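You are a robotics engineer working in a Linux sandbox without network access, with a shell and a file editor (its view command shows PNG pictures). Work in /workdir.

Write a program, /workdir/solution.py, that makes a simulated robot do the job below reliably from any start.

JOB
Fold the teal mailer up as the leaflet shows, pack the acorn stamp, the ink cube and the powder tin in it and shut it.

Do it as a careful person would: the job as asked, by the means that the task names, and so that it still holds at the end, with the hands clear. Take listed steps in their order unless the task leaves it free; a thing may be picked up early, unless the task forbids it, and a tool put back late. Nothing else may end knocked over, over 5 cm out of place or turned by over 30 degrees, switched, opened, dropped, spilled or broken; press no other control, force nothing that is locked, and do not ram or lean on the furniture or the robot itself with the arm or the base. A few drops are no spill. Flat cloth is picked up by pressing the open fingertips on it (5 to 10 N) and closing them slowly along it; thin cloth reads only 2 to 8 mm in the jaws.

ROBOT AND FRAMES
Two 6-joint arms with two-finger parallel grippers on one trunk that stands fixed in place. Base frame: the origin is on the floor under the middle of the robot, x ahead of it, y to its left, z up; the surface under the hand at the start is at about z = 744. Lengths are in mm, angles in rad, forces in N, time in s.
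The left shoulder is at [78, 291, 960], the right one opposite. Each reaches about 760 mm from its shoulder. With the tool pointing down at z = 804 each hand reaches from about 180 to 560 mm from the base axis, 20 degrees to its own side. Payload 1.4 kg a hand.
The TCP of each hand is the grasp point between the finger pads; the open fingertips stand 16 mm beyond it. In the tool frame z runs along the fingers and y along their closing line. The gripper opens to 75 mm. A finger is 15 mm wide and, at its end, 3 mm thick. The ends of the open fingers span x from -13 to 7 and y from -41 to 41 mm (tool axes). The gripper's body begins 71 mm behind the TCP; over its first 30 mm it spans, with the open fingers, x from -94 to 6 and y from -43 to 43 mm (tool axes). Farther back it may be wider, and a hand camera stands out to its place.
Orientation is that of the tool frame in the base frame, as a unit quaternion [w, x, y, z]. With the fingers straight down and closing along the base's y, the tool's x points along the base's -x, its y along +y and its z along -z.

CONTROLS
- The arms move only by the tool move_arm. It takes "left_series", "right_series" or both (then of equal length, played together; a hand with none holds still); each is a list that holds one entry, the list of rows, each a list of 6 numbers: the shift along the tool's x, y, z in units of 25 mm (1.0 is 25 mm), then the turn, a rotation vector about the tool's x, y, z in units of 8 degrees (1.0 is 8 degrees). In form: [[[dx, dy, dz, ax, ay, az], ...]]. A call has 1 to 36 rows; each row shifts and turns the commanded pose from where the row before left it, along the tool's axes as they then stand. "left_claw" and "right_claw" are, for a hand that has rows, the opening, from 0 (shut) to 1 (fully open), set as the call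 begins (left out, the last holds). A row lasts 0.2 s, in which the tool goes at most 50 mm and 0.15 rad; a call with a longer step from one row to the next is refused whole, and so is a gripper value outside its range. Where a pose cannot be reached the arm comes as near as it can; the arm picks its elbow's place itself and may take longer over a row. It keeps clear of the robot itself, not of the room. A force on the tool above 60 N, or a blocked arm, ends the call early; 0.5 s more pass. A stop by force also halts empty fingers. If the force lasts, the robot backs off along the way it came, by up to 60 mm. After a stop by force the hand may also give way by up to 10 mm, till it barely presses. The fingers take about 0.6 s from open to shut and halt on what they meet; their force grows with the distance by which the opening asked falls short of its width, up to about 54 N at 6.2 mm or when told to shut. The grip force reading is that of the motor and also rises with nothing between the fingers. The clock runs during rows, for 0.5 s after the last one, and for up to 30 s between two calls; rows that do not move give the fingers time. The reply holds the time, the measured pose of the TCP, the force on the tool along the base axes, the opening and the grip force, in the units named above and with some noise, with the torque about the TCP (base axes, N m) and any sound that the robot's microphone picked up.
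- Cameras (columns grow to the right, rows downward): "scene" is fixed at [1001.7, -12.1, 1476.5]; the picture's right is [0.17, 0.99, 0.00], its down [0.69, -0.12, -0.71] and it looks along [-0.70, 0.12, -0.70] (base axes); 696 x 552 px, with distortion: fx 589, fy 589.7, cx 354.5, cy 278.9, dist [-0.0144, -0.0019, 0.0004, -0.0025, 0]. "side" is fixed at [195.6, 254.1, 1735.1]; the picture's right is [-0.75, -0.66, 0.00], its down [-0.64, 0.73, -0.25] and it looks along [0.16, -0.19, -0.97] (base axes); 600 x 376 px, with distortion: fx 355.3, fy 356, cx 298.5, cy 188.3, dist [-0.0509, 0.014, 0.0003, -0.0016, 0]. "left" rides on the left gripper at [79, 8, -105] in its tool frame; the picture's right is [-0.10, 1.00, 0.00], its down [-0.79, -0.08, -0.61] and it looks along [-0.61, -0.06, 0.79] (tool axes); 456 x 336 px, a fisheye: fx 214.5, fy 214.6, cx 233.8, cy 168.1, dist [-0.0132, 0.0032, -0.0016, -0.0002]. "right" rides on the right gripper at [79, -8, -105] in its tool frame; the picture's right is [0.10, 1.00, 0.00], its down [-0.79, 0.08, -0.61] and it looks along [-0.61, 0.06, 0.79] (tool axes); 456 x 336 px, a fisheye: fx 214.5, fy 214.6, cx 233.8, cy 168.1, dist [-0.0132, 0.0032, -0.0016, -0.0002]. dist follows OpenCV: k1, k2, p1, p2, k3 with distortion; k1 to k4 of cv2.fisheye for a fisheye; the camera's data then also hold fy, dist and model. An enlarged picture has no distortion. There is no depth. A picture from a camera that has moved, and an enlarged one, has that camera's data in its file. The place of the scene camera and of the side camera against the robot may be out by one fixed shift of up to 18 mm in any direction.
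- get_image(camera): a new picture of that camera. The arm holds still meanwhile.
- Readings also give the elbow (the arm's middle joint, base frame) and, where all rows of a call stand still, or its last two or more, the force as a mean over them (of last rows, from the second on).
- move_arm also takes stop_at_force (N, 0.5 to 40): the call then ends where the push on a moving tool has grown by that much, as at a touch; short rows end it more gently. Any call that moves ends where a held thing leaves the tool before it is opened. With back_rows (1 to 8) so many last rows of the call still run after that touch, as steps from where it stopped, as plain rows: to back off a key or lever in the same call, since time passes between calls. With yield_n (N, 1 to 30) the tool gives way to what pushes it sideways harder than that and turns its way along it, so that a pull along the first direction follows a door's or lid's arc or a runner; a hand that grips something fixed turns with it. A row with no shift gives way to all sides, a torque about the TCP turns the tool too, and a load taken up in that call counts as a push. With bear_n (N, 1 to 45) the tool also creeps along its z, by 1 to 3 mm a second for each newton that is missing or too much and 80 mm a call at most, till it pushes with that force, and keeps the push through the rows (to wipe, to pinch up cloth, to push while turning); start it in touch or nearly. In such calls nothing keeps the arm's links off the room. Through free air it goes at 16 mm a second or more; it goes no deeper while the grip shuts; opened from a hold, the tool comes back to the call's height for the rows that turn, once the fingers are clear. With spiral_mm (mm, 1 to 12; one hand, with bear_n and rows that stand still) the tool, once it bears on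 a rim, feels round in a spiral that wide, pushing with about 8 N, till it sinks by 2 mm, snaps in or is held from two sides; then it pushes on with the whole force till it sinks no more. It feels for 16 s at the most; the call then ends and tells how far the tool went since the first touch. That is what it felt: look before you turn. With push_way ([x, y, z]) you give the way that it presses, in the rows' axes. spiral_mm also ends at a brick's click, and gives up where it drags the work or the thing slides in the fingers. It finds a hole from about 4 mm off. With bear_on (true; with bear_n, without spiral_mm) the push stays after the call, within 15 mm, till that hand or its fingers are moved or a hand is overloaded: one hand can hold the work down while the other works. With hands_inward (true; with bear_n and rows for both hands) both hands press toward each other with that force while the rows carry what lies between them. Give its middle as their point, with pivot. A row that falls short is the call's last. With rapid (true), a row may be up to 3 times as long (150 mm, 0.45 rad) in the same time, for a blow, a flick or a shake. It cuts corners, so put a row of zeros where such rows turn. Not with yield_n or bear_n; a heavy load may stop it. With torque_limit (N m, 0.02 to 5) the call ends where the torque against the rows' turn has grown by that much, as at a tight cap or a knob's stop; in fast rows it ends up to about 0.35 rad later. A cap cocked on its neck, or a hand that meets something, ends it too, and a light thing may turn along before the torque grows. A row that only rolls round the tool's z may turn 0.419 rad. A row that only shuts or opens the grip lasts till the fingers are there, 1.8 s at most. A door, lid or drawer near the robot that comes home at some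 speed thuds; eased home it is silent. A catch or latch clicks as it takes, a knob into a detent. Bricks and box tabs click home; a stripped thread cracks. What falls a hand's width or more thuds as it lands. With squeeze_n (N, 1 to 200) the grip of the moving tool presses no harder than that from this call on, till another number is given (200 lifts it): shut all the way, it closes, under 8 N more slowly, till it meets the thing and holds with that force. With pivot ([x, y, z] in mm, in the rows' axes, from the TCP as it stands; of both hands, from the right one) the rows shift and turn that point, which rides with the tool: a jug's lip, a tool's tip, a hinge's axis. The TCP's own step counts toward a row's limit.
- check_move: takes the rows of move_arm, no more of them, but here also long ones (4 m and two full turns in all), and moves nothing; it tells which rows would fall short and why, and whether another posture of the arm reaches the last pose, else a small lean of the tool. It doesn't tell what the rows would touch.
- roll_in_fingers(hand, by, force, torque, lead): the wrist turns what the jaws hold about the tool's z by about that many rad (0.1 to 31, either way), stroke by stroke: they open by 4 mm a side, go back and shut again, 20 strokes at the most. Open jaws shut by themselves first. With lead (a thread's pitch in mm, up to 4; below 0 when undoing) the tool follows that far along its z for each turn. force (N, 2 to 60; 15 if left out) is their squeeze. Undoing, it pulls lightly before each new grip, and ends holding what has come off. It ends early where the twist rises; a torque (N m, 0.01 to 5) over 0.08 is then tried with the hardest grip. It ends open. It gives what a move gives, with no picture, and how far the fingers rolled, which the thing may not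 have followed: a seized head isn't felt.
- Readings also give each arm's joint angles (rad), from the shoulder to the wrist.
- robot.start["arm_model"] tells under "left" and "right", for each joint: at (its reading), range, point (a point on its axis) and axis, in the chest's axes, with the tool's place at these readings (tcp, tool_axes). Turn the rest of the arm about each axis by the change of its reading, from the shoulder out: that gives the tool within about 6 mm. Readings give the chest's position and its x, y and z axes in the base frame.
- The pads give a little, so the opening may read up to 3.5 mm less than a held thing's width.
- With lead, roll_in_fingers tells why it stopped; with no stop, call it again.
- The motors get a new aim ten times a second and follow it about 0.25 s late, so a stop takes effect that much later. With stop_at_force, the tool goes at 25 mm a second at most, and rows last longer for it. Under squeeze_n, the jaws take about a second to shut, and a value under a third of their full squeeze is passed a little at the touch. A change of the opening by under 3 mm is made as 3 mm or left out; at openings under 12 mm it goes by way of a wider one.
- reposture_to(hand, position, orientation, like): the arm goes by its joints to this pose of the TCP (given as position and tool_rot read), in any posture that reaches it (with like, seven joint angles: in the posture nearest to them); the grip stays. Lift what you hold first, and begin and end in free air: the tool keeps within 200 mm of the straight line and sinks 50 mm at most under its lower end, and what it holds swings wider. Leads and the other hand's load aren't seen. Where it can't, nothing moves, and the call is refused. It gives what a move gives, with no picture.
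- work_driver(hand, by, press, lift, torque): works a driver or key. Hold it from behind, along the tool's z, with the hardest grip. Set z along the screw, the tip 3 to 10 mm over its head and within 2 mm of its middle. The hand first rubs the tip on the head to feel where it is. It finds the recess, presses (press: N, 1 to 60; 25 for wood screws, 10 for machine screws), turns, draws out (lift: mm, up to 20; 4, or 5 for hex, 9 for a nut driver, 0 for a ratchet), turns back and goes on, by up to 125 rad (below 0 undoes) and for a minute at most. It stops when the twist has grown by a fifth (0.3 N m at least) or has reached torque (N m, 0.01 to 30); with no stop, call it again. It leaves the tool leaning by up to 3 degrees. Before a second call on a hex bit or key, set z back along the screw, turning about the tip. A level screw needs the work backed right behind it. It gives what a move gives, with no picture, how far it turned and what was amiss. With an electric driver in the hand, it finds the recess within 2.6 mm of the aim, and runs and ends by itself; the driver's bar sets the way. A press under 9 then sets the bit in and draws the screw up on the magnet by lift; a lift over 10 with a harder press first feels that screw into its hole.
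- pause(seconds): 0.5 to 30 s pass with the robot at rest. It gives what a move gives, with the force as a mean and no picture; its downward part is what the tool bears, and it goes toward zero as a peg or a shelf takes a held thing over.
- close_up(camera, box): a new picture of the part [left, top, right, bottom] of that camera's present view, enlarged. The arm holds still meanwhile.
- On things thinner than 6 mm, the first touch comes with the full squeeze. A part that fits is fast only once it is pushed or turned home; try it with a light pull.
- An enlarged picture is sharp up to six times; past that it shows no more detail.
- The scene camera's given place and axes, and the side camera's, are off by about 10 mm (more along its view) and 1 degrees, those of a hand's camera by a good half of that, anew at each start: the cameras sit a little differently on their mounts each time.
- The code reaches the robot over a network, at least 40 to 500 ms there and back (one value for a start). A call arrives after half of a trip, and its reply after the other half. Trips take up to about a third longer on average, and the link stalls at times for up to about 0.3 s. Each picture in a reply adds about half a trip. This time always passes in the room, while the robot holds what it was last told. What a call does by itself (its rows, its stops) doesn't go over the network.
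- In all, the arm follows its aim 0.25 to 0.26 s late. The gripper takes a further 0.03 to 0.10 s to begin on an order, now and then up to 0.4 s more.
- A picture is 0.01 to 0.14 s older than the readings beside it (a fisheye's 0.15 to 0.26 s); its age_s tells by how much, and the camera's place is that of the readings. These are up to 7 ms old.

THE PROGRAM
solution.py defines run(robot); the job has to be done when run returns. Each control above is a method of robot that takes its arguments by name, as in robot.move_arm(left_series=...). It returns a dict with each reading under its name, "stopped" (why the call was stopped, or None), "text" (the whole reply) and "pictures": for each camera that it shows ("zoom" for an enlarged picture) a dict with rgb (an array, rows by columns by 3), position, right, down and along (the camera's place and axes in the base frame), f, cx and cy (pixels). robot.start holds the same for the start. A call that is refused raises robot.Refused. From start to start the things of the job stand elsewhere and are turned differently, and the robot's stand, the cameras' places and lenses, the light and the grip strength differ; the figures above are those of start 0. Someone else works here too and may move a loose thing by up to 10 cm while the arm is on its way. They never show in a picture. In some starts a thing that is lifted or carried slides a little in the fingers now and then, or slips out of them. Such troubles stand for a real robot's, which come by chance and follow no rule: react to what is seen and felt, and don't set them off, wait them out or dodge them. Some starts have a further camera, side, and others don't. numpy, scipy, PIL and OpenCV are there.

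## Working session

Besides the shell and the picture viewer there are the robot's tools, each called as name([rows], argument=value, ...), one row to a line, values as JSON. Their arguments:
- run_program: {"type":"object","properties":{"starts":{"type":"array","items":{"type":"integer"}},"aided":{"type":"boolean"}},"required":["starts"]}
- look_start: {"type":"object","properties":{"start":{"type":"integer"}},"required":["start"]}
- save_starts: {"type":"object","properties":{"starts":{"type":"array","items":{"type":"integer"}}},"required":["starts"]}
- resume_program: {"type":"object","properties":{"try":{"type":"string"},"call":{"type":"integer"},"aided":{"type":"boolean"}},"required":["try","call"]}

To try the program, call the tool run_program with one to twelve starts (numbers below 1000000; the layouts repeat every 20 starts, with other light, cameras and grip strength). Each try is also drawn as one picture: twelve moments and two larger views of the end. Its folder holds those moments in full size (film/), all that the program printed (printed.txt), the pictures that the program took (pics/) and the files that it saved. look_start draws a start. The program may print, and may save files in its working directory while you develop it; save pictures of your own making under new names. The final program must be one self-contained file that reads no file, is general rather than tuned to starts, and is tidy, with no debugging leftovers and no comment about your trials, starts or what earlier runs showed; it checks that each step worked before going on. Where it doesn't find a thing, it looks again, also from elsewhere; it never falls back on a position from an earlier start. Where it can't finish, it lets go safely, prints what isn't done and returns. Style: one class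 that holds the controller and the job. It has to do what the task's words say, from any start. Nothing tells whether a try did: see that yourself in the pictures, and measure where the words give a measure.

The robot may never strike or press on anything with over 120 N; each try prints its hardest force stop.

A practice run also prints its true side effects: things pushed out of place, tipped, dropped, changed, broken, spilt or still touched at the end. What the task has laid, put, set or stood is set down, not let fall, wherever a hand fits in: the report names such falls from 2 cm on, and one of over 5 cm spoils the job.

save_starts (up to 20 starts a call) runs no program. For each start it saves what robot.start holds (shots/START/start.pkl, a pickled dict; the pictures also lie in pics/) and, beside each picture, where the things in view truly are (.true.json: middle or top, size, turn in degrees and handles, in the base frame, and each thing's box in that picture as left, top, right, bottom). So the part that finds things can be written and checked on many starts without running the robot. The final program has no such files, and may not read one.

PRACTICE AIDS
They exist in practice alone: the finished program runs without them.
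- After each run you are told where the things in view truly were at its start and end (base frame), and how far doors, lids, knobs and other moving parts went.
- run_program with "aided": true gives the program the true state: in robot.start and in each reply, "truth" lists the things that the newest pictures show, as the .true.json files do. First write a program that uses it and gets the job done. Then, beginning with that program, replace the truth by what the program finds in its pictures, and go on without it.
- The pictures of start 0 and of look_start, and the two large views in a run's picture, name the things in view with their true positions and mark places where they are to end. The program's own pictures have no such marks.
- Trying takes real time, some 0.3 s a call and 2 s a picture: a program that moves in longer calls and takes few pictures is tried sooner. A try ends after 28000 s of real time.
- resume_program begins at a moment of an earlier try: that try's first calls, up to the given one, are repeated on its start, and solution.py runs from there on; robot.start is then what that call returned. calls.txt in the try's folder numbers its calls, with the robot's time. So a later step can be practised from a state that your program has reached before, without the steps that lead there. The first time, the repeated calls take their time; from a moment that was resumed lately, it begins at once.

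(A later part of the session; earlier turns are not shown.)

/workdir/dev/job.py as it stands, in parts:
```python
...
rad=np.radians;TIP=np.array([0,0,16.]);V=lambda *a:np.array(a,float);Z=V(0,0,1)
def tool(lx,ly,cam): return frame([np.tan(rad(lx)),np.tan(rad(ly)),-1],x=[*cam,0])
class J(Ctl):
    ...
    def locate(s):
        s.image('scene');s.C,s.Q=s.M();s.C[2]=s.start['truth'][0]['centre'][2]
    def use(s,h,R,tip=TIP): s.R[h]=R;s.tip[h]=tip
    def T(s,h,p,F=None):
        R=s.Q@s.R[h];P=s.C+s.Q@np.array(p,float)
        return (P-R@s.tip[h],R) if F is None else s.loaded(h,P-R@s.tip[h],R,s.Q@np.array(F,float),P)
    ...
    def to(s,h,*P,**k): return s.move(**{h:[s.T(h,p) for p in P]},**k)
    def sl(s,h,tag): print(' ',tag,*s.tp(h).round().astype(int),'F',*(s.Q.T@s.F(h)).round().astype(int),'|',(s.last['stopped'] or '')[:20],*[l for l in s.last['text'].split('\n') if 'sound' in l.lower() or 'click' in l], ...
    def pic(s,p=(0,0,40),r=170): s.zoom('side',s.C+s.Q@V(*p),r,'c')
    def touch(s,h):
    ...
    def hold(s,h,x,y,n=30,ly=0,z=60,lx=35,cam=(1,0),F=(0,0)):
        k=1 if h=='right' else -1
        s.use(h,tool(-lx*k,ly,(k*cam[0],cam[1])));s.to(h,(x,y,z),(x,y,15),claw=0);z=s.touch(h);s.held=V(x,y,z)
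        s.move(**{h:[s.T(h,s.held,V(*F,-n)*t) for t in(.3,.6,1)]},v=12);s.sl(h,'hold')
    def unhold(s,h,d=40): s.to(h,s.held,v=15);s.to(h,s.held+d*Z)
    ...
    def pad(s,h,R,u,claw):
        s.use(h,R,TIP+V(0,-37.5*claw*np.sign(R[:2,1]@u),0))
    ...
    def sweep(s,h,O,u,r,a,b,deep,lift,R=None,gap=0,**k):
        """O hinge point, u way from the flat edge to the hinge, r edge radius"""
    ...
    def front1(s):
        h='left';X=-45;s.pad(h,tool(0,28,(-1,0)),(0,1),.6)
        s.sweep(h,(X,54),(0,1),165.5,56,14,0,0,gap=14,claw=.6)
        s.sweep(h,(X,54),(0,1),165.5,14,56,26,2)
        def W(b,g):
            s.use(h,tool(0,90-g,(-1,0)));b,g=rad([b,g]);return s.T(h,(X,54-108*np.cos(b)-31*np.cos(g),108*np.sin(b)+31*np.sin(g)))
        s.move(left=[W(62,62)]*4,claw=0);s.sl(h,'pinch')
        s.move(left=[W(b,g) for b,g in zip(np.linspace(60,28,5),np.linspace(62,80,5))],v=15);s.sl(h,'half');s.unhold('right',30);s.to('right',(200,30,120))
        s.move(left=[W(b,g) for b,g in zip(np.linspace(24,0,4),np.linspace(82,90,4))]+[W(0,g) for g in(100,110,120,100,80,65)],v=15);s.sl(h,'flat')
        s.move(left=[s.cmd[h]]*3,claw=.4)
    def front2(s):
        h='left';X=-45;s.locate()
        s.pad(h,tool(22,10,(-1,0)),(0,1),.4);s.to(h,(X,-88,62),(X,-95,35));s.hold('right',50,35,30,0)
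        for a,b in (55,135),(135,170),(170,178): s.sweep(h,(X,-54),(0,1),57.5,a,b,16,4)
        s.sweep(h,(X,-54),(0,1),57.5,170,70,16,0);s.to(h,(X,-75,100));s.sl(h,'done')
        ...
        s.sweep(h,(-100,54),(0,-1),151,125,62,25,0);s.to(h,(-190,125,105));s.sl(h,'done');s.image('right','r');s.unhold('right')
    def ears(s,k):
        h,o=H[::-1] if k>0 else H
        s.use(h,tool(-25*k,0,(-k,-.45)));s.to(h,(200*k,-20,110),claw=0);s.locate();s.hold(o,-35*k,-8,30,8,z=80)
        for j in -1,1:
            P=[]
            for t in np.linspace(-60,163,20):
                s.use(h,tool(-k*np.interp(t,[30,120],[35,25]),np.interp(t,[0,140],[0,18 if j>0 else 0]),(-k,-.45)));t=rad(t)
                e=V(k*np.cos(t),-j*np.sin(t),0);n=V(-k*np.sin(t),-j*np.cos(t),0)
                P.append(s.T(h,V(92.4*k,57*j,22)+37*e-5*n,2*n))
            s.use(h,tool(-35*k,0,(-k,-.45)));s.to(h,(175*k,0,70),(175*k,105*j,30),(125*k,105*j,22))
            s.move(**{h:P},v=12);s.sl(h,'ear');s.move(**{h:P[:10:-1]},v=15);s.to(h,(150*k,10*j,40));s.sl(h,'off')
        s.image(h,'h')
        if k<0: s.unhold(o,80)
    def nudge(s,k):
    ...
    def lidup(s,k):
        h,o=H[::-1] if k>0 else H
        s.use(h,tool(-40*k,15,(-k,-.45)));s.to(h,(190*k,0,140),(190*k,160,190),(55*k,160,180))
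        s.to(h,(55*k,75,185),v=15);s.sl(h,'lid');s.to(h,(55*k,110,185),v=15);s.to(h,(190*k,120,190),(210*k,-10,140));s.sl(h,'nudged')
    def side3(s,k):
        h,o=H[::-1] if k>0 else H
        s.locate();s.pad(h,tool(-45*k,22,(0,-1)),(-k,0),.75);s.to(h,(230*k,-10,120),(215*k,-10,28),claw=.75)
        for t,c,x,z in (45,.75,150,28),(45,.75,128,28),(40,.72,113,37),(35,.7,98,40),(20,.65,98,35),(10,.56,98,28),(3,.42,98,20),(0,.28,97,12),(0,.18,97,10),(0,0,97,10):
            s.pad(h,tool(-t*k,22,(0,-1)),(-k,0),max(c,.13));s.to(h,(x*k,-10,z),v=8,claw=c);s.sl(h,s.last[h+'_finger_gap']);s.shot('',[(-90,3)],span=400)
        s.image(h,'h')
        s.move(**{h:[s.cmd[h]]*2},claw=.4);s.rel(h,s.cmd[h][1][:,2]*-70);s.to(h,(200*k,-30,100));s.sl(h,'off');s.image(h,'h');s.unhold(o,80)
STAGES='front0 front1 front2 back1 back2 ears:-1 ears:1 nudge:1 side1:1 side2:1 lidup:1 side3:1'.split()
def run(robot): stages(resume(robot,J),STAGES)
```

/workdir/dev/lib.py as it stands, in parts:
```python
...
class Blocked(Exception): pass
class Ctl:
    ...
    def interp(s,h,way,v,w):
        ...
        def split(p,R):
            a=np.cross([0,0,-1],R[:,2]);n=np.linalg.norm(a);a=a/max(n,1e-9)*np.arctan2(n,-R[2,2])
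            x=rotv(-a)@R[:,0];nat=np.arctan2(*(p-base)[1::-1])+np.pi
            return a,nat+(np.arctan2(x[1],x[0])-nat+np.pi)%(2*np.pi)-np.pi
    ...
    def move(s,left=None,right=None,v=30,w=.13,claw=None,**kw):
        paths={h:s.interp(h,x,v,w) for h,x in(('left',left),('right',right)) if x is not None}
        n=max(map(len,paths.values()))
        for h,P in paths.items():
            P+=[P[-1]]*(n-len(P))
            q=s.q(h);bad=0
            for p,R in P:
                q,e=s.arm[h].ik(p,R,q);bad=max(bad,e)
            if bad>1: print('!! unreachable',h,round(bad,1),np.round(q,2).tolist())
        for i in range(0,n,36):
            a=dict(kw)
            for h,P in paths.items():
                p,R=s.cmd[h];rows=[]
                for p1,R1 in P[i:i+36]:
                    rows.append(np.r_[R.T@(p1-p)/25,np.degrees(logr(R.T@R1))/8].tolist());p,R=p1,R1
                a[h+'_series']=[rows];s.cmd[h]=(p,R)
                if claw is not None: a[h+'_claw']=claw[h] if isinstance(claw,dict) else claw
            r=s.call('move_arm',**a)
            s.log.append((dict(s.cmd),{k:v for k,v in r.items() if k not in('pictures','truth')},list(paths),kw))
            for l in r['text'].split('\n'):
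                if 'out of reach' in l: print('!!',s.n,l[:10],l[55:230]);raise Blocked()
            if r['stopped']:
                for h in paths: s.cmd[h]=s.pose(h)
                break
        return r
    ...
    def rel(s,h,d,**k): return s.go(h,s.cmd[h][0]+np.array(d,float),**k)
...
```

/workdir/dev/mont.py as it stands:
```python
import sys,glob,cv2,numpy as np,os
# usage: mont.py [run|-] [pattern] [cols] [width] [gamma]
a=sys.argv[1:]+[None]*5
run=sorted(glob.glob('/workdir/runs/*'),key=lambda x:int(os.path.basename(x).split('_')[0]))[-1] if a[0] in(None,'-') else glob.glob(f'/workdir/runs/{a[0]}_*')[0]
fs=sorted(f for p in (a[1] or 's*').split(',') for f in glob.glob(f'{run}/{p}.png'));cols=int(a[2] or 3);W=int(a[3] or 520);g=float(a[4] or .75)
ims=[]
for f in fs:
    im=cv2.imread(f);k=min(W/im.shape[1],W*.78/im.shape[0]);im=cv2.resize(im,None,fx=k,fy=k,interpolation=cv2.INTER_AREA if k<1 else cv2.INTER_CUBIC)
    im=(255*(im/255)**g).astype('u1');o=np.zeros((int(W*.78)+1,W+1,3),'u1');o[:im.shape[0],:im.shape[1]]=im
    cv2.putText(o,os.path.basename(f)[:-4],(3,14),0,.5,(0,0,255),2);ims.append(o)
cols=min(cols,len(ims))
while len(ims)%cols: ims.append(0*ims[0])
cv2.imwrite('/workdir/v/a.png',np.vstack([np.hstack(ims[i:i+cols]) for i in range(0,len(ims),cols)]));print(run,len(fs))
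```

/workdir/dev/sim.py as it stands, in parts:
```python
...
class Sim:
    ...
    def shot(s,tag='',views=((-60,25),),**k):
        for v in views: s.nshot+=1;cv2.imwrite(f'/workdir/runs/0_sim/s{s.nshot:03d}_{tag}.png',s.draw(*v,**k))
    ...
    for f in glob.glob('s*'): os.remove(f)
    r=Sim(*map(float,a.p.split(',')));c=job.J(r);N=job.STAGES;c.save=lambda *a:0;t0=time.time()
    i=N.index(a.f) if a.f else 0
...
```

```bash
cd /workdir/dev && cp job.py job_old2.py && python - <<'E'
s=open('job.py').read()
a=s.index("    def front2");b=s.index("    def ears")
s=s[:a]+'''    def back(s):
        h='left';X=-45;s.locate()
        s.pad(h,tool(22,10,(-1,0)),(0,1),.4);s.to(h,(X,-88,62));s.hold('right',135,0,40,5,lx=40);s.locate()
        s.to(h,(X,-88,100));s.use(h,tool(15,0,(1,0)));s.to(h,(-180,0,110),(-175,210,35),(-107,210,25),claw=0)
        s.sweep(h,(-100,54),(0,-1),151,18,100,25,2)
        P=lambda x,r,t,f:s.T(h,(x,54+r*np.cos(rad(t)),3+r*np.sin(rad(t))),-f*Z-V(0,4*np.sin(rad(t))*(f>0),0))
        s.move(left=[P(-70,110,98,0),P(-20,50,92,0)],v=10);s.sl(h,'slid')
        for A in [(110,2),(125,4)],[(145,15)],[(160,25)],[(170,35)],[(176,45)]: s.move(left=[P(-20,50,t,f) for t,f in A],v=6);s.sl(h,A[-1])
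        s.move(left=[P(-20,50,135,2),P(-20,50,100,0),P(-70,110,95,0)],v=12)
        s.sweep(h,(-100,54),(0,-1),151,95,72,25,0);s.to(h,(-190,105,105),(-190,-110,105));s.sl(h,'done')
    def front2(s):
        h='left';X=-25;s.locate();s.use(h,tool(22,25,(-1,0)));s.to(h,(X,-125,70))
        s.sweep(h,(X,-54),(0,1),57.5,40,25,10,0,gap=15)
        s.sweep(h,(X,-54),(0,1),57.5,30,100,16,4)
        P=lambda r,t,f:s.T(h,(X,-54-r*np.cos(rad(t)),3+r*np.sin(rad(t))),-f*Z+V(0,4*np.sin(rad(t))*(f>0),0))
        for A in [(110,2),(125,4)],[(145,15)],[(160,25)],[(170,35)],[(176,45)]: s.move(left=[P(45,t,f) for t,f in A],v=6);s.sl(h,A[-1])
        s.move(left=[P(45,t,0) for t in(140,110,70)],v=12);s.to(h,(X,-75,100));s.sl(h,'done');s.unhold('right',80)
'''+s[b:]
s=s.replace("front2 back1 back2","back front2").replace("s.hold(o,-35*k,-8,30,8,z=80)","s.hold(o,-35*k,-8,35,16,z=80)")
open('job.py','w').write(s)
E
export OMP_NUM_THREADS=1; python sim.py -f back -t nudge:1
```

```text
== back
  hold 134 0 6 F -3 1 35 |  fw=55 X=370 Y=131 Z=737 tilt=0 {Lpad+/fw:1 Rpad-/row:27 Rpad+/row:9}
  100 -102 41 124 F -1 6 0 |  bw=93 l=7 llw=3 rlw=-3 Z=739 {Lfin+/llw:4 Lpad-/llw:4 Rbody/rlw:1}
  slid -58 88 53 F -28 4 14 |  fw=46 bw=5 l=111 rlw=0 rfe=3 rbe=7 row=8 X=360 Y=124 Z=752 yaw=-80 tilt=9 {Lfin+/l:14 Lbody/tf:24 Lpad-/l:10 rfe/row:17 bw/llw:10 bw/rlw:10}
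  (125, 4) -61 62 43 F -33 8 22 |  fw=49 bw=0 l=116 llw=0 rfe=1 X=343 Y=113 Z=748 yaw=-73 tilt=7 {bw/llw:80 bw/rlw:80}
  (145, 15) -62 49 31 F -41 3 35 |  fw=51 rbe=2 row=2 X=336 Y=104 Z=741 yaw=-69 tilt=2 {}
  (160, 25) -62 46 26 F -3 0 5 | force bw=5 l=110 rbe=0 row=0 X=334 Y=100 Z=737 tilt=0 {Lcam/tf:3 !FORCE}
  (170, 35) -61 46 24 F -3 -1 7 | force bw=3 l=113 {Lcam/tf:36 !FORCE}
  (176, 45) -61 46 23 F -3 -1 7 | force fw=53 {!FORCE}
  72 -100 101 116 F 1 -3 0 |  bw=37 l=58 yaw=-67 {}
  done -188 -111 104 F 1 4 -1 |  {}
 l=56 {}
== front2
  25 -25 -116 18 F -1 2 2 |  bw=35 {!PLATE}
  100 -24 -55 35 F 0 -8 1 |  fw=92 l=54 {Lfin+/fw:0 Lpad+/fw:2 Lpad-/fw:6 !PLATE}
  (125, 4) -27 -38 32 F -1 -9 7 |  fw=111 X=339 Y=104 yaw=-70 {}
  (145, 15) -27 -24 22 F 0 -5 15 |  fw=142 lfe=-3 rfe=-3 {lfe/low:12 rfe/row:12}
  (160, 25) -27 -19 11 F 2 -1 20 |  fw=166 lfe=-31 rfe=-31 {lfe/low:40 rfe/row:40 Lpad+/fw:16}
  (170, 35) -27 -18 4 F 1 -2 36 |  fw=180 lfe=-44 rfe=-44 {Lpad+/floor:20 !PLATE}
  (176, 45) -27 -17 6 F -2 -3 10 | force fw=177 lfe=-42 rfe=-42 {Lpad+/floor:45 !FORCE !PLATE}
  done -25 -75 98 F 1 2 -2 |  fw=92 lfe=-19 rfe=-19 {Lpad-/fw:6 !PLATE}
 fw=89 X=336 Y=100 {}
== ears:-1
  hold 35 -7 5 F -2 2 30 |  fw=86 X=338 Y=103 {Rpad-/floor:30}
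!! unreachable left 6.1 [-0.17, 0.3, 3.05, -0.35, 0.97, 1.28]
  ear -63 -44 18 F -4 5 -1 |  fw=81 lfe=173 {Lfin-/lfe:0 Lpad-/lfe:5 Lpad+/lfe:3 Rfin+/fw:0 !IK !PLATE}
  off -150 -10 37 F 4 -1 0 |  lfe=89 {}
  ear -56 51 25 F -2 -1 2 |  fw=84 l=56 lfe=87 lbe=25 {Lpad-/lbe:2 Lpad+/lbe:9}
  off -150 11 38 F 3 -2 1 |  {}
 l=54 {}
== ears:1
  hold -34 -7 5 F 2 2 31 |  lfe=84 lbe=27 X=342 Y=99 {Lpad+/floor:46 !PLATE}
  ear 63 -43 20 F 3 4 0 |  fw=80 rfe=173 {Rfin+/rfe:0 Rpad+/rfe:7 Rpad-/rfe:3 Lfin-/fw:1}
  off 150 -9 40 F -2 -3 1 |  rfe=89 {}
  ear 57 51 27 F 2 -2 1 |  fw=84 l=56 rfe=87 rbe=28 {Rpad+/rbe:5 Rpad-/rbe:7}
  off 150 11 40 F -2 -3 1 |  {}
 {}
== nudge:1
  nudge 75 -65 43 F 0 -6 2 |  fw=92 l=54 {Rpad+/fw:3 Lfin-/fw:3}
 fw=90 bw=35 l=54 lfe=82 lbe=27 rfe=85 rbe=29 X=342 Y=99 Z=737 yaw=-70 {}
clock 193.1 real 15
```

```bash
cd /workdir/dev && python - <<'E'
s=open('job.py').read()
s=s.replace("s.hold('right',135,0,40,5,lx=40)","s.hold('right',135,0,42,8,lx=36,cam=(0,-1))")
s=s.replace("151,18,100,25,2)\n        P=","151,18,130,25,2)\n        P=").replace("[P(-70,110,98,0),P(-20,50,92,0)]","[P(-70,100,130,2),P(-40,50,132,3)]").replace("for A in [(110,2),(125,4)],[(145,15)],[(160,25)],[(170,35)],[(176,45)]: s.move(left=[P(-20","for A in [(145,15)],[(160,25)],[(170,35)]: s.move(left=[P(-20").replace("P(-20,50,135,2),P(-20,50,100,0),P(-70,110,95,0)","P(-20,50,135,2),P(-70,100,128,0)").replace("P(-20,","P(-40,").replace("151,95,72","151,125,72").replace(",[(176,45)]","")
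s=s.replace("tool(22,25,(-1,0))","tool(22,12,(-1,0))")
open('job.py','w').write(s)
E
export OMP_NUM_THREADS=1; python sim.py -f back | cut -c1-150
```

```text
== back
  hold 133 0 3 F -4 1 37 |  fw=55 X=370 Y=133 Z=737 tilt=0 {Lpad+/fw:1 Lpad-/fw:1 Rpad+/row:38}
  130 -103 -20 96 F -2 5 0 |  bw=125 l=6 llw=4 {Lfin+/llw:4 Lpad-/llw:2}
  slid -46 -1 40 F -6 -3 10 |  bw=146 l=3 llw=0 lbe=-8 rbe=-8 {Lpad-/l:11 lbe/low:25 rbe/row:25}
  (145, 15) -46 -8 26 F 1 0 9 |  bw=159 lbe=-25 rbe=-25 {fw/llw:0}
  (160, 25) -46 -11 12 F 4 0 15 |  fw=31 bw=172 l=-6 lbe=-38 rbe=-38 {fw/l:1 fw/rlw:0}
  (170, 35) -46 -12 7 F 3 0 33 |  fw=15 bw=177 lbe=-42 rbe=-42 {fw/tf:2 floor/l:10 Lpad+/l:8}
  72 -100 102 119 F 1 -3 0 |  fw=48 bw=91 l=0 lbe=-18 rbe=-18 X=368 {Lpad-/llw:3}
  done -189 -109 105 F 1 4 -1 |  bw=89 {}
 {}
== front2
  25 -25 -119 20 F -2 1 3 |  fw=50 bw=86 {!PLATE}
  100 -20 -56 40 F 3 -8 0 |  fw=90 row=2 X=370 Z=740 tilt=2 {Lfin+/fw:6 Lpad+/fw:3 Lpad-/fw:6}
  (125, 4) -24 -44 36 F 2 -9 6 |  fw=98 row=0 X=376 Z=737 yaw=-87 tilt=0 {}
  (145, 15) -33 -46 19 F 2 -7 7 |  {Lfin+/fw:5}
  (160, 25) -48 -53 2 F 2 -5 5 |  fw=96 {}
  (170, 35) -49 -54 0 F 0 -7 46 |  {Lpad+/table:42}
  done -25 -74 100 F -1 2 -2 |  fw=54 bw=84 rbe=-16 {rfe/row:2 Lpad-/fw:2 Lpad+/fw:3}
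 fw=52 lbe=-16 {}
== ears:-1
  hold 34 -7 5 F -3 2 30 |  fw=50 X=380 Y=137 {Rpad-/floor:30}
  ear -63 -44 19 F -4 4 -1 |  fw=47 lfe=158 {Lfin-/lfe:9 Lpad-/lfe:6 Lpad+/lfe:5}
  off -150 -9 39 F 3 -2 1 |  fw=50 lfe=82 {}
  ear -64 52 25 F -8 -3 4 |  bw=78 llw=95 lfe=80 lbe=145 X=386 Y=132 yaw=-92 {Lfin+/lbe:1 Lpad+/lbe:5 Lpad-/lbe:10 lbe/low:9 Lbody/llw:18}
  off -150 11 40 F 3 -2 1 |  bw=89 llw=47 lbe=74 {}
 bw=87 llw=45 lfe=78 X=384 {}
== ears:1
  hold -35 -8 3 F 2 2 30 |  bw=92 llw=48 lfe=76 lbe=70 X=357 Y=11 yaw=-75 {Lfin-/llw:4 lbe/low:3 Lpad+/table:34}
  ear 59 -49 22 F 0 2 -1 |  fw=48 bw=85 X=374 yaw=-64 {Rpad+/fw:4 Rbody/rfe:5 Lpad+/low:1 Lfin+/llw:2 Rj5/tf:3}
  off 149 -9 39 F -2 1 -1 |  Y=9 {}
  ear 55 48 28 F 2 -3 2 |  fw=50 bw=81 X=409 Y=17 yaw=-47 {Rbody/rlw:1 Lfin+/llw:0 Rpad-/bw:3}
  off 149 11 39 F -2 1 -1 |  {}
 {}
== nudge:1
!! unreachable right 28.8 [0.28, 0.9, 1.43, 1.02, 1.18, 0.61]
  nudge 75 -61 45 F 0 -7 3 |  fw=48 bw=91 llw=52 X=430 Y=38 yaw=-43 {Rpad-/fw:7 Lfin+/llw:1 Lpad+/low:3 !IK}
!! unreachable right 55.7 [0.17, 1.46, 0.16, 1.54, 1.2, 0.52]
 llw=48 Y=34 {!FORCE !IK}
== side1:1
!! unreachable right 71.9 [0.36, 1.2, 0.58, 1.28, 1.57, -0.49]
!! unreachable right 70.5 [0.36, 1.32, 0.58, 1.25, 1.45, -0.48]
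!! unreachable right 69.7 [0.36, 1.33, 0.58, 1.23, 1.45, -0.48]
!! unreachable right 69.2 [0.36, 1.34, 0.58, 1.22, 1.45, -0.48]
!! unreachable right 69.7 [0.38, 1.34, 0.58, 1.28, 1.33, -0.43]
  push 4.3 168 -63 -1 F 3 0 2 |  fw=44 llw=54 lbe=68 rfe=-3 X=425 Y=38 Z=739 {Rpad+/rfe:6 Rpad-/riw:4 Rpad-/table:6 !IK}
!! unreachable right 60.4 [0.39, 1.3, 0.58, 1.29, 1.33, -0.42]
  up 158 -55 16 F 2 2 0 |  fw=46 llw=47 rfe=0 Y=34 Z=737 yaw=-41 {!IK}
!! unreachable right 57.0 [0.43, 1.25, 0.58, 1.3, 1.35, -0.4]
  up 147 -44 40 F 2 2 0 |  fw=48 bw=89 X=427 {!IK}
!! unreachable right 55.6 [0.41, 1.22, 0.58, 1.29, 1.44, -0.43]
  off 174 -48 55 F 1 4 0 |  Y=32 {!IK}
!! unreachable right 78.1 [0.33, 1.32, 0.58, 1.27, 1.37, -0.51]
!! unreachable right 78.9 [0.33, 1.33, 0.58, 1.27, 1.37, -0.51]
!! unreachable right 78.7 [0.33, 1.34, 0.58, 1.26, 1.37, -0.51]
!! unreachable right 79.0 [0.36, 1.34, 0.58, 1.29, 1.26, -0.45]
  push 2.0 172 -65 0 F 5 0 4 |  fw=45 X=424 Y=30 {Rpad+/rfe:5 Lpad-/low:1 Rpad-/table:10 Lpad+/low:0 Lfin+/llw:0 !IK}
!! unreachable right 64.8 [0.37, 1.3, 0.58, 1.3, 1.25, -0.45]
  up 156 -55 14 F 2 2 0 |  fw=47 {Rpad-/riw:1 !IK}
!! unreachable right 61.9 [0.4, 1.25, 0.58, 1.3, 1.28, -0.43]
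  up 147 -44 38 F 2 2 0 |  bw=87 {!IK}
!! unreachable right 60.5 [0.38, 1.22, 0.58, 1.3, 1.37, -0.46]
  off 173 -48 51 F 1 4 0 |  fw=49 {!IK}
!! unreachable right 65.2 [0.38, 1.32, 0.58, 1.22, 1.51, -0.47]
!! unreachable right 62.6 [0.38, 1.33, 0.58, 1.2, 1.51, -0.47]
!! unreachable right 62.1 [0.38, 1.34, 0.58, 1.2, 1.51, -0.47]
!! unreachable right 62.3 [0.4, 1.35, 0.58, 1.25, 1.4, -0.41]
  push 0.1 189 -59 -1 F 7 0 4 |  bw=92 llw=58 Y=42 {Rpad-/riw:4 Lfin+/llw:1 Rpad+/row:2 Rpad-/table:7 Rpad+/rfe:2 !IK}
!! unreachable right 58.3 [0.41, 1.31, 0.58, 1.28, 1.4, -0.4]
  up 181 -60 12 F 7 1 -2 |  bw=96 l=4 llw=69 low=-2 X=419 Y=46 Z=745 yaw=-43 tilt=7 {Lpad+/low:2 Lbody/llw:4 lbe/low:3 !IK}
!! unreachable right 55.0 [0.44, 1.25, 0.58, 1.29, 1.42, -0.38]
  up 182 -52 38 F 10 0 -3 |  fw=47 l=14 llw=74 low=-6 row=5 rwt=2 riw=2 X=416 Z=755 tilt=17 {!IK}
!! unreachable right 52.3 [0.43, 1.22, 0.59, 1.28, 1.51, -0.42]
  off 177 -47 53 F 1 3 0 |  bw=85 l=3 llw=45 low=0 row=0 rwt=0 riw=0 Y=20 Z=737 yaw=-40 tilt=0 {!IK}
!! unreachable right 66.1 [0.24, 1.32, 0.58, 1.25, 1.1, -0.55]
  20 187 -62 10 F -2 -2 1 |  {!IK}
!! unreachable right 62.2 [0.32, 1.28, 0.58, 1.28, 1.08, -0.47]
  62 150 -42 31 F 2 2 0 |  fw=49 {!IK}
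!! unreachable right 42.0 [0.28, 1.29, 0.58, 1.24, 1.08, -0.49]
  pinch 149 -43 37 F -1 0 0 |  {!IK}
!! unreachable right 310.3 [0.61, 2.06, 0.03, 1.54, 1.77, -0.28]
  (3, 112, -8) 134 -21 46 F 14 24 4 | force {!FORCE !IK}
  (80, 112, 0) 92 -8 96 F 1 1 0 |  bw=80 llw=47 X=412 Y=23 yaw=-32 {Rfin+/rlw:6 Lfin+/llw:1}
  (40, 90) 141 -7 80 F -4 -6 -1 |  {}
  off 141 -18 118 F -1 1 -1 |  llw=45 {}
 {}
== side2:1
!! unreachable right 12.6 [0.31, 1.33, 0.36, 1.23, 1.25, -0.47]
  low 191 -10 61 F 9 12 3 |  {!IK}
  (135, 55, 10, 4, 3) 120 -16 52 F 3 4 0 |  bw=82 {}
  (128, 40, 10, 4, 6) 113 -19 34 F 1 0 1 |  {}
  (130, 25, 10, 5, 8) 110 -22 17 F 0 0 1 |  {}
  (132, 16, 10, 7, 9) 104 -25 8 F -1 -1 1 |  {}
  (160, 75, 10) 161 -7 76 F -5 -6 -1 |  llw=43 {}
!! unreachable right 70.4 [0.19, 1.67, 0.04, 1.54, 0.8, -0.61]
!! unreachable right 61.6 [0.32, 1.61, 0.05, 1.54, 0.75, -0.47]
  92 86 -18 40 F -2 -4 -1 |  bw=94 Y=42 yaw=-37 {Rpad-/rfe:4 Lfin+/llw:1 !IK}
!! unreachable right 44.8 [0.26, 1.65, 0.05, 1.54, 0.78, -0.54]
  35 116 -36 18 F 3 5 1 |  {!IK}
!! unreachable right 69.8 [0.18, 1.64, 0.05, 1.54, 0.8, -0.62]
 {!IK}
== lidup:1
!! unreachable right 196.6 [0.46, 1.44, 0.05, 1.54, 0.84, 0.73]
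!! unreachable right 134.1 [0.41, 1.4, 0.05, 1.54, 0.85, 0.61]
  lid 31 27 160 F -4 -4 -2 |  bw=91 X=416 Y=40 yaw=-33 {Rfin+/tf:4 Lfin+/llw:3 !IK}
!! unreachable right 102.5 [0.44, 1.41, 0.05, 1.54, 0.84, 0.66]
!! unreachable right 164.2 [0.13, 1.47, 0.05, 1.54, 0.91, 0.25]
  nudged 183 -38 110 F 4 4 2 |  {!IK}
 {}
== side3:1
!! unreachable right 108.6 [0.23, 1.6, 0.05, 1.54, 0.81, -0.72]
!! unreachable right 84.6 [0.31, 1.6, 0.05, 1.54, 0.79, -0.64]
  56.3 135 -31 18 F 2 0 0 |  {!IK}
!! unreachable right 53.9 [0.34, 1.6, 0.05, 1.54, 0.78, -0.61]
  56.3 120 -24 19 F 1 0 0 |  {!IK}
!! unreachable right 41.2 [0.37, 1.57, 0.05, 1.54, 0.83, -0.54]
  54.0 109 -17 31 F -3 -5 -1 |  {!IK}
!! unreachable right 22.3 [0.41, 1.53, 0.08, 1.54, 0.89, -0.48]
  52.5 96 -15 39 F -10 -13 -3 |  {!IK}
!! unreachable right 289.4 [0.48, 2.06, 0.03, 1.54, 1.09, -0.43]
  48.8 93 -19 3 F -1 -3 0 | force bw=88 llw=46 X=418 Y=38 yaw=-31 {Rfin+/rlw:4 Lfin+/llw:2 Rpad-/floor:176 !FORCE !IK}
!! unreachable right 299.2 [0.53, 2.06, 0.03, 1.54, 1.25, -0.41]
  42.0 79 -18 3 F 0 -2 1 | force fw=51 bw=96 l=7 low=-2 X=410 Y=50 yaw=-35 {lbe/low:7 Lfin+/l:3 !FORCE !IK}
!! unreachable right 302.1 [0.56, 2.06, 0.03, 1.54, 1.36, -0.4]
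  31.4 65 -19 7 F -1 -2 2 | force fw=49 l=9 rfe=-4 X=394 Y=53 {Rfin-/rfe:71 Lfin-/bw:8 Rfin-/row:24 Rfin-/riw:6 !FORCE !IK}
!! unreachable right 300.1 [0.57, 2.06, 0.03, 1.54, 1.41, -0.4]
  21.0 66 -17 28 F -6 1 1 | force l=6 rfe=-1 X=390 Y=50 {Rbody/riw:70 !FORCE !IK}
!! unreachable right 299.5 [0.56, 2.06, 0.03, 1.54, 1.41, -0.41]
  13.5 67 -17 39 F 14 -14 0 | force low=0 {Lfin-/l:0 Rj5/table:61 !FORCE !IK}
!! unreachable right 299.9 [0.56, 2.06, 0.03, 1.54, 1.41, -0.41]
  -3.7 67 -18 40 F -182 169 0 | force Y=48 {!FORCE !IK}
!! unreachable right 95.5 [0.11, 1.86, 0.07, 1.54, 0.08, -0.78]
!! unreachable right 376.1 [0.36, 2.06, 0.03, 1.54, 1.34, -0.6]
  off 75 -25 37 F -6 4 1 | force llw=44 {Rfin-/rfe:1 Rbody/riw:32 !FORCE !IK}
 fw=46 bw=89 l=32 llw=46 lfe=81 lbe=68 low=-2 rlw=-7 rbe=-16 row=2 X=437 Y=-42 Z=741 yaw=-28 tilt=2 {Lfin-/l:16 lbe/low:19 Rfin-/rfe:6 Rbody/rwt:4 Rbo
clock 299.6 real 42
```

```bash
cd /workdir/dev && python - <<'E'
s=open('job.py').read()
s=s.replace("""s.use(h,tool(22,12,(-1,0)));s.to(h,(X,-125,70))
        s.sweep(h,(X,-54),(0,1),57.5,40,25,10,0,gap=15)
        s.sweep(h,(X,-54),(0,1),57.5,30,100,16,4)""","""s.pad(h,tool(22,10,(-1,0)),(0,1),.5);s.to(h,(X,-108,80),claw=.5);s.to(h,(X,-108,20))
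        s.sweep(h,(X,-54),(0,1),57.5,45,135,16,4)""").replace("[(110,2),(125,4)],[(145,15)],[(160,25)],[(170,35)]: s.move(left=[P(45","[(145,15)],[(160,25)],[(168,35)]: s.move(left=[P(45")
s=s.replace("np.interp(t,[0,140],[0,18 if j>0 else 0])","np.interp(t,[0,100],[0,30 if j>0 else 0])")
s=s.replace("    def pic(","""    def need(s,**k):
        d={''.join(w[0] for w in n.split()):t.get('now') for n,t in s.truth.items()}
        for n,(a,b) in k.items():
            if not a<=d[n]<=b: print('FAIL',n,d[n]);raise Blocked()
    def pic(""")
s=s.replace("s.unhold('right',80)\n","s.unhold('right',80);s.need(fw=(70,100))\n").replace("        if k<0: s.unhold(o,80)","        s.need(llw=(-10,10),rlw=(-10,10))\n        if k<0: s.unhold(o,80)").replace("(55*k,75,185)","(55*k,52,185)")
open('job.py','w').write(s)
s=open('sim.py').read()
s=s.replace("    r=Sim(*map","    sys.excepthook=lambda t,*a:r.shot('fail',[(-60,25),(-150,25)]) if t is Blocked else sys.__excepthook__(t,*a)\n    r=Sim(*map")
open('sim.py','w').write(s)
s=open('lib.py').read()
s=s.replace("if bad>1: print('!! unreachable',h,round(bad,1),np.round(q,2).tolist())","if bad>1: print('!! unreachable',h,round(bad,1),np.round(q,2).tolist())\n            if bad>15: raise Blocked()")
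open('lib.py','w').write(s)
E
export OMP_NUM_THREADS=1; python sim.py -f front2 | cut -c1-150 | grep -v '|  {}$' | grep -v '^ {}'
```

```text
== front2
  135 -22 -35 32 F 0 -8 11 |  fw=119 bw=86 X=372 {Rpad+/row:41 Lpad-/fw:9}
  (145, 15) -22 -28 27 F 3 -6 11 |  fw=134 {}
  (160, 25) -22 -21 15 F 4 -3 18 |  fw=158 lfe=-23 rfe=-23 {lfe/low:43 rfe/row:43}
  (168, 35) -22 -19 7 F 6 0 17 |  fw=175 lfe=-40 rfe=-40 {}
  done -25 -74 100 F -1 2 -2 |  fw=89 lfe=-17 rfe=-17 rbe=-16 {}
 fw=87 bw=84 lbe=-16 {}
== ears:-1
  hold 34 -7 5 F -3 2 30 |  fw=83 X=375 Y=137 {Rpad-/floor:30}
  ear -62 -43 20 F -5 4 -1 |  fw=78 lfe=171 {Lfin-/lfe:0 Lpad-/lfe:6 Lpad+/lfe:3 Rfin+/fw:1}
  off -150 -9 39 F 3 -2 1 |  lfe=88 {}
  ear -64 48 24 F -5 -3 3 |  fw=82 bw=78 lfe=86 lbe=164 {Lfin+/lbe:1 Lpad+/lbe:9 Lpad-/lbe:8 lbe/low:9 Lbody/llw:1}
  off -149 11 40 F 3 -2 1 |  bw=81 lbe=85 {}
 lfe=84 Y=135 {}
== ears:1
  hold -37 -7 5 F 3 3 27 |  fw=89 bw=83 lfe=74 lbe=80 X=364 Y=122 yaw=-89 {Lfin-/llw:1 Lfin-/lfe:8 Lpad+/floor:28}
  ear 61 -46 21 F 2 3 0 |  rfe=162 {Rfin+/rfe:7 Rpad+/rfe:4 Rpad-/rfe:6}
  off 149 -9 39 F -2 1 -1 |  fw=83 rfe=84 {}
  ear 73 44 16 F 10 -5 4 |  bw=80 l=2 rlw=115 rfe=82 rbe=178 X=368 Y=125 yaw=-86 {Lfin-/lfe:3 Rfin-/rbe:3 Lj5/tf:1 Rpad+/rbe:8 Rbody/rlw:21 lbe/low:0 
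  off 149 11 40 F -1 -3 1 |  bw=86 l=0 rlw=57 rbe=92 {}
FAIL rlw 57.4
```

```bash
cd /workdir/dev
python - <<'E'
s=open('job.py').read()
a=s.index("        s.move(left=[W(b,g) for b,g in zip(np.linspace(24,0,4)");b=s.index("    def ears")
s=s[:a]+'''        s.move(left=[W(b,g) for b,g in zip(np.linspace(24,0,4),np.linspace(82,90,4))]+[W(0,g) for g in(100,110,120,100,90)],v=15);s.sl(h,'flat')
        s.locate();s.hold('right',135,0,42,8,lx=36,cam=(0,-1))
        s.move(left=[W(0,65)],v=15);s.move(left=[s.cmd[h]]*3,claw=.5)
    def front2(s):
        h='left';X=-25;s.locate();s.to(h,(X,-90,75));s.pad(h,tool(22,10,(-1,0)),(0,1),.5);s.to(h,(X,-105,75),(X,-105,25))
        s.sweep(h,(X,-54),(0,1),57.5,50,135,16,4)
        P=lambda r,t,f:s.T(h,(X,-54-r*np.cos(rad(t)),3+r*np.sin(rad(t))),-f*Z+V(0,4*np.sin(rad(t))*(f>0),0))
        for A in [(145,15)],[(160,25)],[(168,35)],[(172,45)]: s.move(left=[P(45,t,f) for t,f in A],v=6);s.sl(h,A[-1])
        s.move(left=[P(45,t,0) for t in(140,110,80)],v=12);s.to(h,(X,-70,100));s.sl(h,'done');s.need(fw=(70,100))
    def back(s):
        h='left';s.locate()
        s.pad(h,tool(15,0,(1,0)),(0,-1),.8);s.to(h,(-107,100,110),(-107,212,90),(-107,212,35),claw=.8)
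        s.sweep(h,(-100,54),(0,-1),151,20,80,20,2)
        def W(b,g,f=0):
            s.use(h,tool(15,g-90,(1,0)));b,g=rad([b,g]);return s.T(h,(-100,54+58*np.cos(b)+68*np.cos(g),58*np.sin(b)+68*np.sin(g)),-f*Z)
        s.move(left=[W(83,83)]*4,claw=0);s.sl(h,'pinch')
        for A in [(100,88),(115,90,3),(130,90,6)],[(145,90,15)],[(160,90,25)],[(168,90,35)],[(172,90,45)],[(150,90),(130,85),(110,78),(92,70)]: s.move(left=[W(*a) for a in A],v=8);s.sl(h,A[-1]);s.shot()
        s.move(left=[s.cmd[h]]*3,claw=.6);s.rel(h,s.Q@V(-70,0,30));s.to(h,(-200,0,140));s.sl(h,'done');s.unhold('right',90)
'''+s[b:]
s=s.replace("back front2","front2 back").replace("s.to(h,(150*k,10*j,40));","s.to(h,(150*k,10*j,40),(150*k,0,90));").replace("z=80)","z=90)")
a=s.index("        s.use(h,tool(-40*k,15");b=s.index("    def side3")
s=s[:a]+'''        s.use(h,tool(-45*k,0,(-k,-.45)));s.to(h,(190*k,0,140),(180*k,130,100),(95*k,130,95))
        s.to(h,(95*k,55,100),v=15);s.sl(h,'lid');s.to(h,(95*k,110,95),v=15);s.to(h,(180*k,110,100),(210*k,-10,140));s.sl(h,'nudged')
'''+s[b:]
open('job.py','w').write(s)
E
cat > s <<'E'
#!/bin/bash
cd /workdir/dev; OMP_NUM_THREADS=1 python sim.py "$@" | sed 's/ {}//;s/ |  */ | /' | cut -c1-170 | grep -v '| *$' | grep -v '^ *$'
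E
chmod +x s; ./s
```

```text
== front0
  hold 30 85 5 F -1 1 28 | X=374 Y=121 Z=737 yaw=-84 {Rpad-/bw:22 Rpad+/bw:6}
  push -0.7 -41 -111 -1 F 1 -10 3 | {Lpad-/table:13 Lpad-/fw:5}
  up -44 -100 55 F 1 -9 -1 | fw=4 bw=18 X=378 Y=123 Z=754 tilt=18
  up -44 -36 137 F 0 -8 5 | bw=53 X=398 Y=125 Z=781 tilt=54
  off -45 -44 146 F 0 2 -1 | fw=0 bw=16 X=377 Y=123 Z=753 tilt=16
== front1
  56 -43 -24 115 F 0 -3 -2 | fw=4 bw=55 X=398 Y=125 Z=782 tilt=55 {Lfin-/fw:2 Lpad-/fw:2}
  pinch -41 -16 126 F 8 -13 25 | X=405 Y=123 {Lpad-/fw:57 Rpad+/bw:24 Lpad+/fw:47}
  half -41 -42 84 F 0 -3 3 | fw=55 bw=23 X=388 Z=759 tilt=23
  flat -46 -53 32 F 3 2 3 | fw=89 X=374 Y=129 Z=737 tilt=0
  hold 138 2 3 F 1 1 43 | X=376 Y=131 {Rpad+/row:70 Lfin-/fw:16 Lfin+/fw:6}
 fw=58 Y=140 yaw=-82 {Lfin+/fw:22}
== front2
  135 -22 -33 32 F 0 -8 10 | fw=123 X=378
  (145, 15) -22 -27 27 F 3 -5 11 | fw=137 {lfe/low:1 rfe/row:1}
  (160, 25) -22 -20 15 F 4 -3 17 | fw=160 lfe=-25 rfe=-25 {lfe/low:44 rfe/row:43}
  (168, 35) -22 -18 6 F 6 0 16 | fw=176 lfe=-41 rfe=-41
  (172, 45) -22 -18 4 F 5 0 31 | fw=180 lfe=-44 rfe=-44 {Lpad-/floor:16}
  done -25 -69 100 F -1 2 -2 | fw=92 lfe=-19 rfe=-19
== back
  80 -103 87 130 F -3 5 2 | fw=86 bw=73 l=8 llw=2 {Lpad+/llw:1 Lpad-/llw:3}
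  pinch -110 80 125 F -10 2 7 | bw=69 l=16 llw=0 Z=739 {Lpad-/llw:42 Lpad+/llw:29}
  (130, 90, 6) -127 61 112 F -11 3 11 | bw=57 l=42 llw=3 X=372 Y=137 Z=737 yaw=-80 {Lpad+/llw:65 Lpad-/llw:88}
  (145, 90, 15) -131 67 100 F -5 7 10 | bw=42 l=60 llw=5
  (160, 90, 25) -131 71 86 F -2 9 12 | bw=27 l=77 llw=7
  (168, 90, 35) -141 55 66 F 0 9 9 | bw=5 l=97 llw=3 X=356 Y=135 yaw=-75
  (172, 90, 45) -144 49 61 F -1 6 24 | bw=0 l=101 llw=0 X=351 yaw=-73
  (92, 70) -122 94 114 F -10 5 5 | bw=23 l=51 llw=-4 rbe=5 row=8 X=359 Y=133 Z=750 yaw=-76 tilt=8
!! unreachable left 15.3 [-0.26, 0.8, 1.14, 1.54, 1.37, 1.44]
```

```bash
cd /workdir/dev && python - <<'E'
import mujoco
print([n for n in dir(mujoco.mjtEnableBit) if 'mj' in n],[n for n in dir(mujoco.mjtDisableBit) if 'CCD' in n])
import sim,pickle,numpy as np
r=sim.Sim(374,121,-84);print(r.d.ncon)
E
cd ..; python dev/mont.py 0 's00[1-3]*' 3 520 1
```

```text
['mjENBL_DIAGEXACT', 'mjENBL_ENERGY', 'mjENBL_FWDINV', 'mjENBL_INVDISCRETE', 'mjENBL_OVERRIDE', 'mjENBL_SLEEP', 'mjNENABLE'] ['mjDSBL_MULTICCD', 'mjDSBL_NATIVECCD']
79
/workdir/runs/0_sim 3
```

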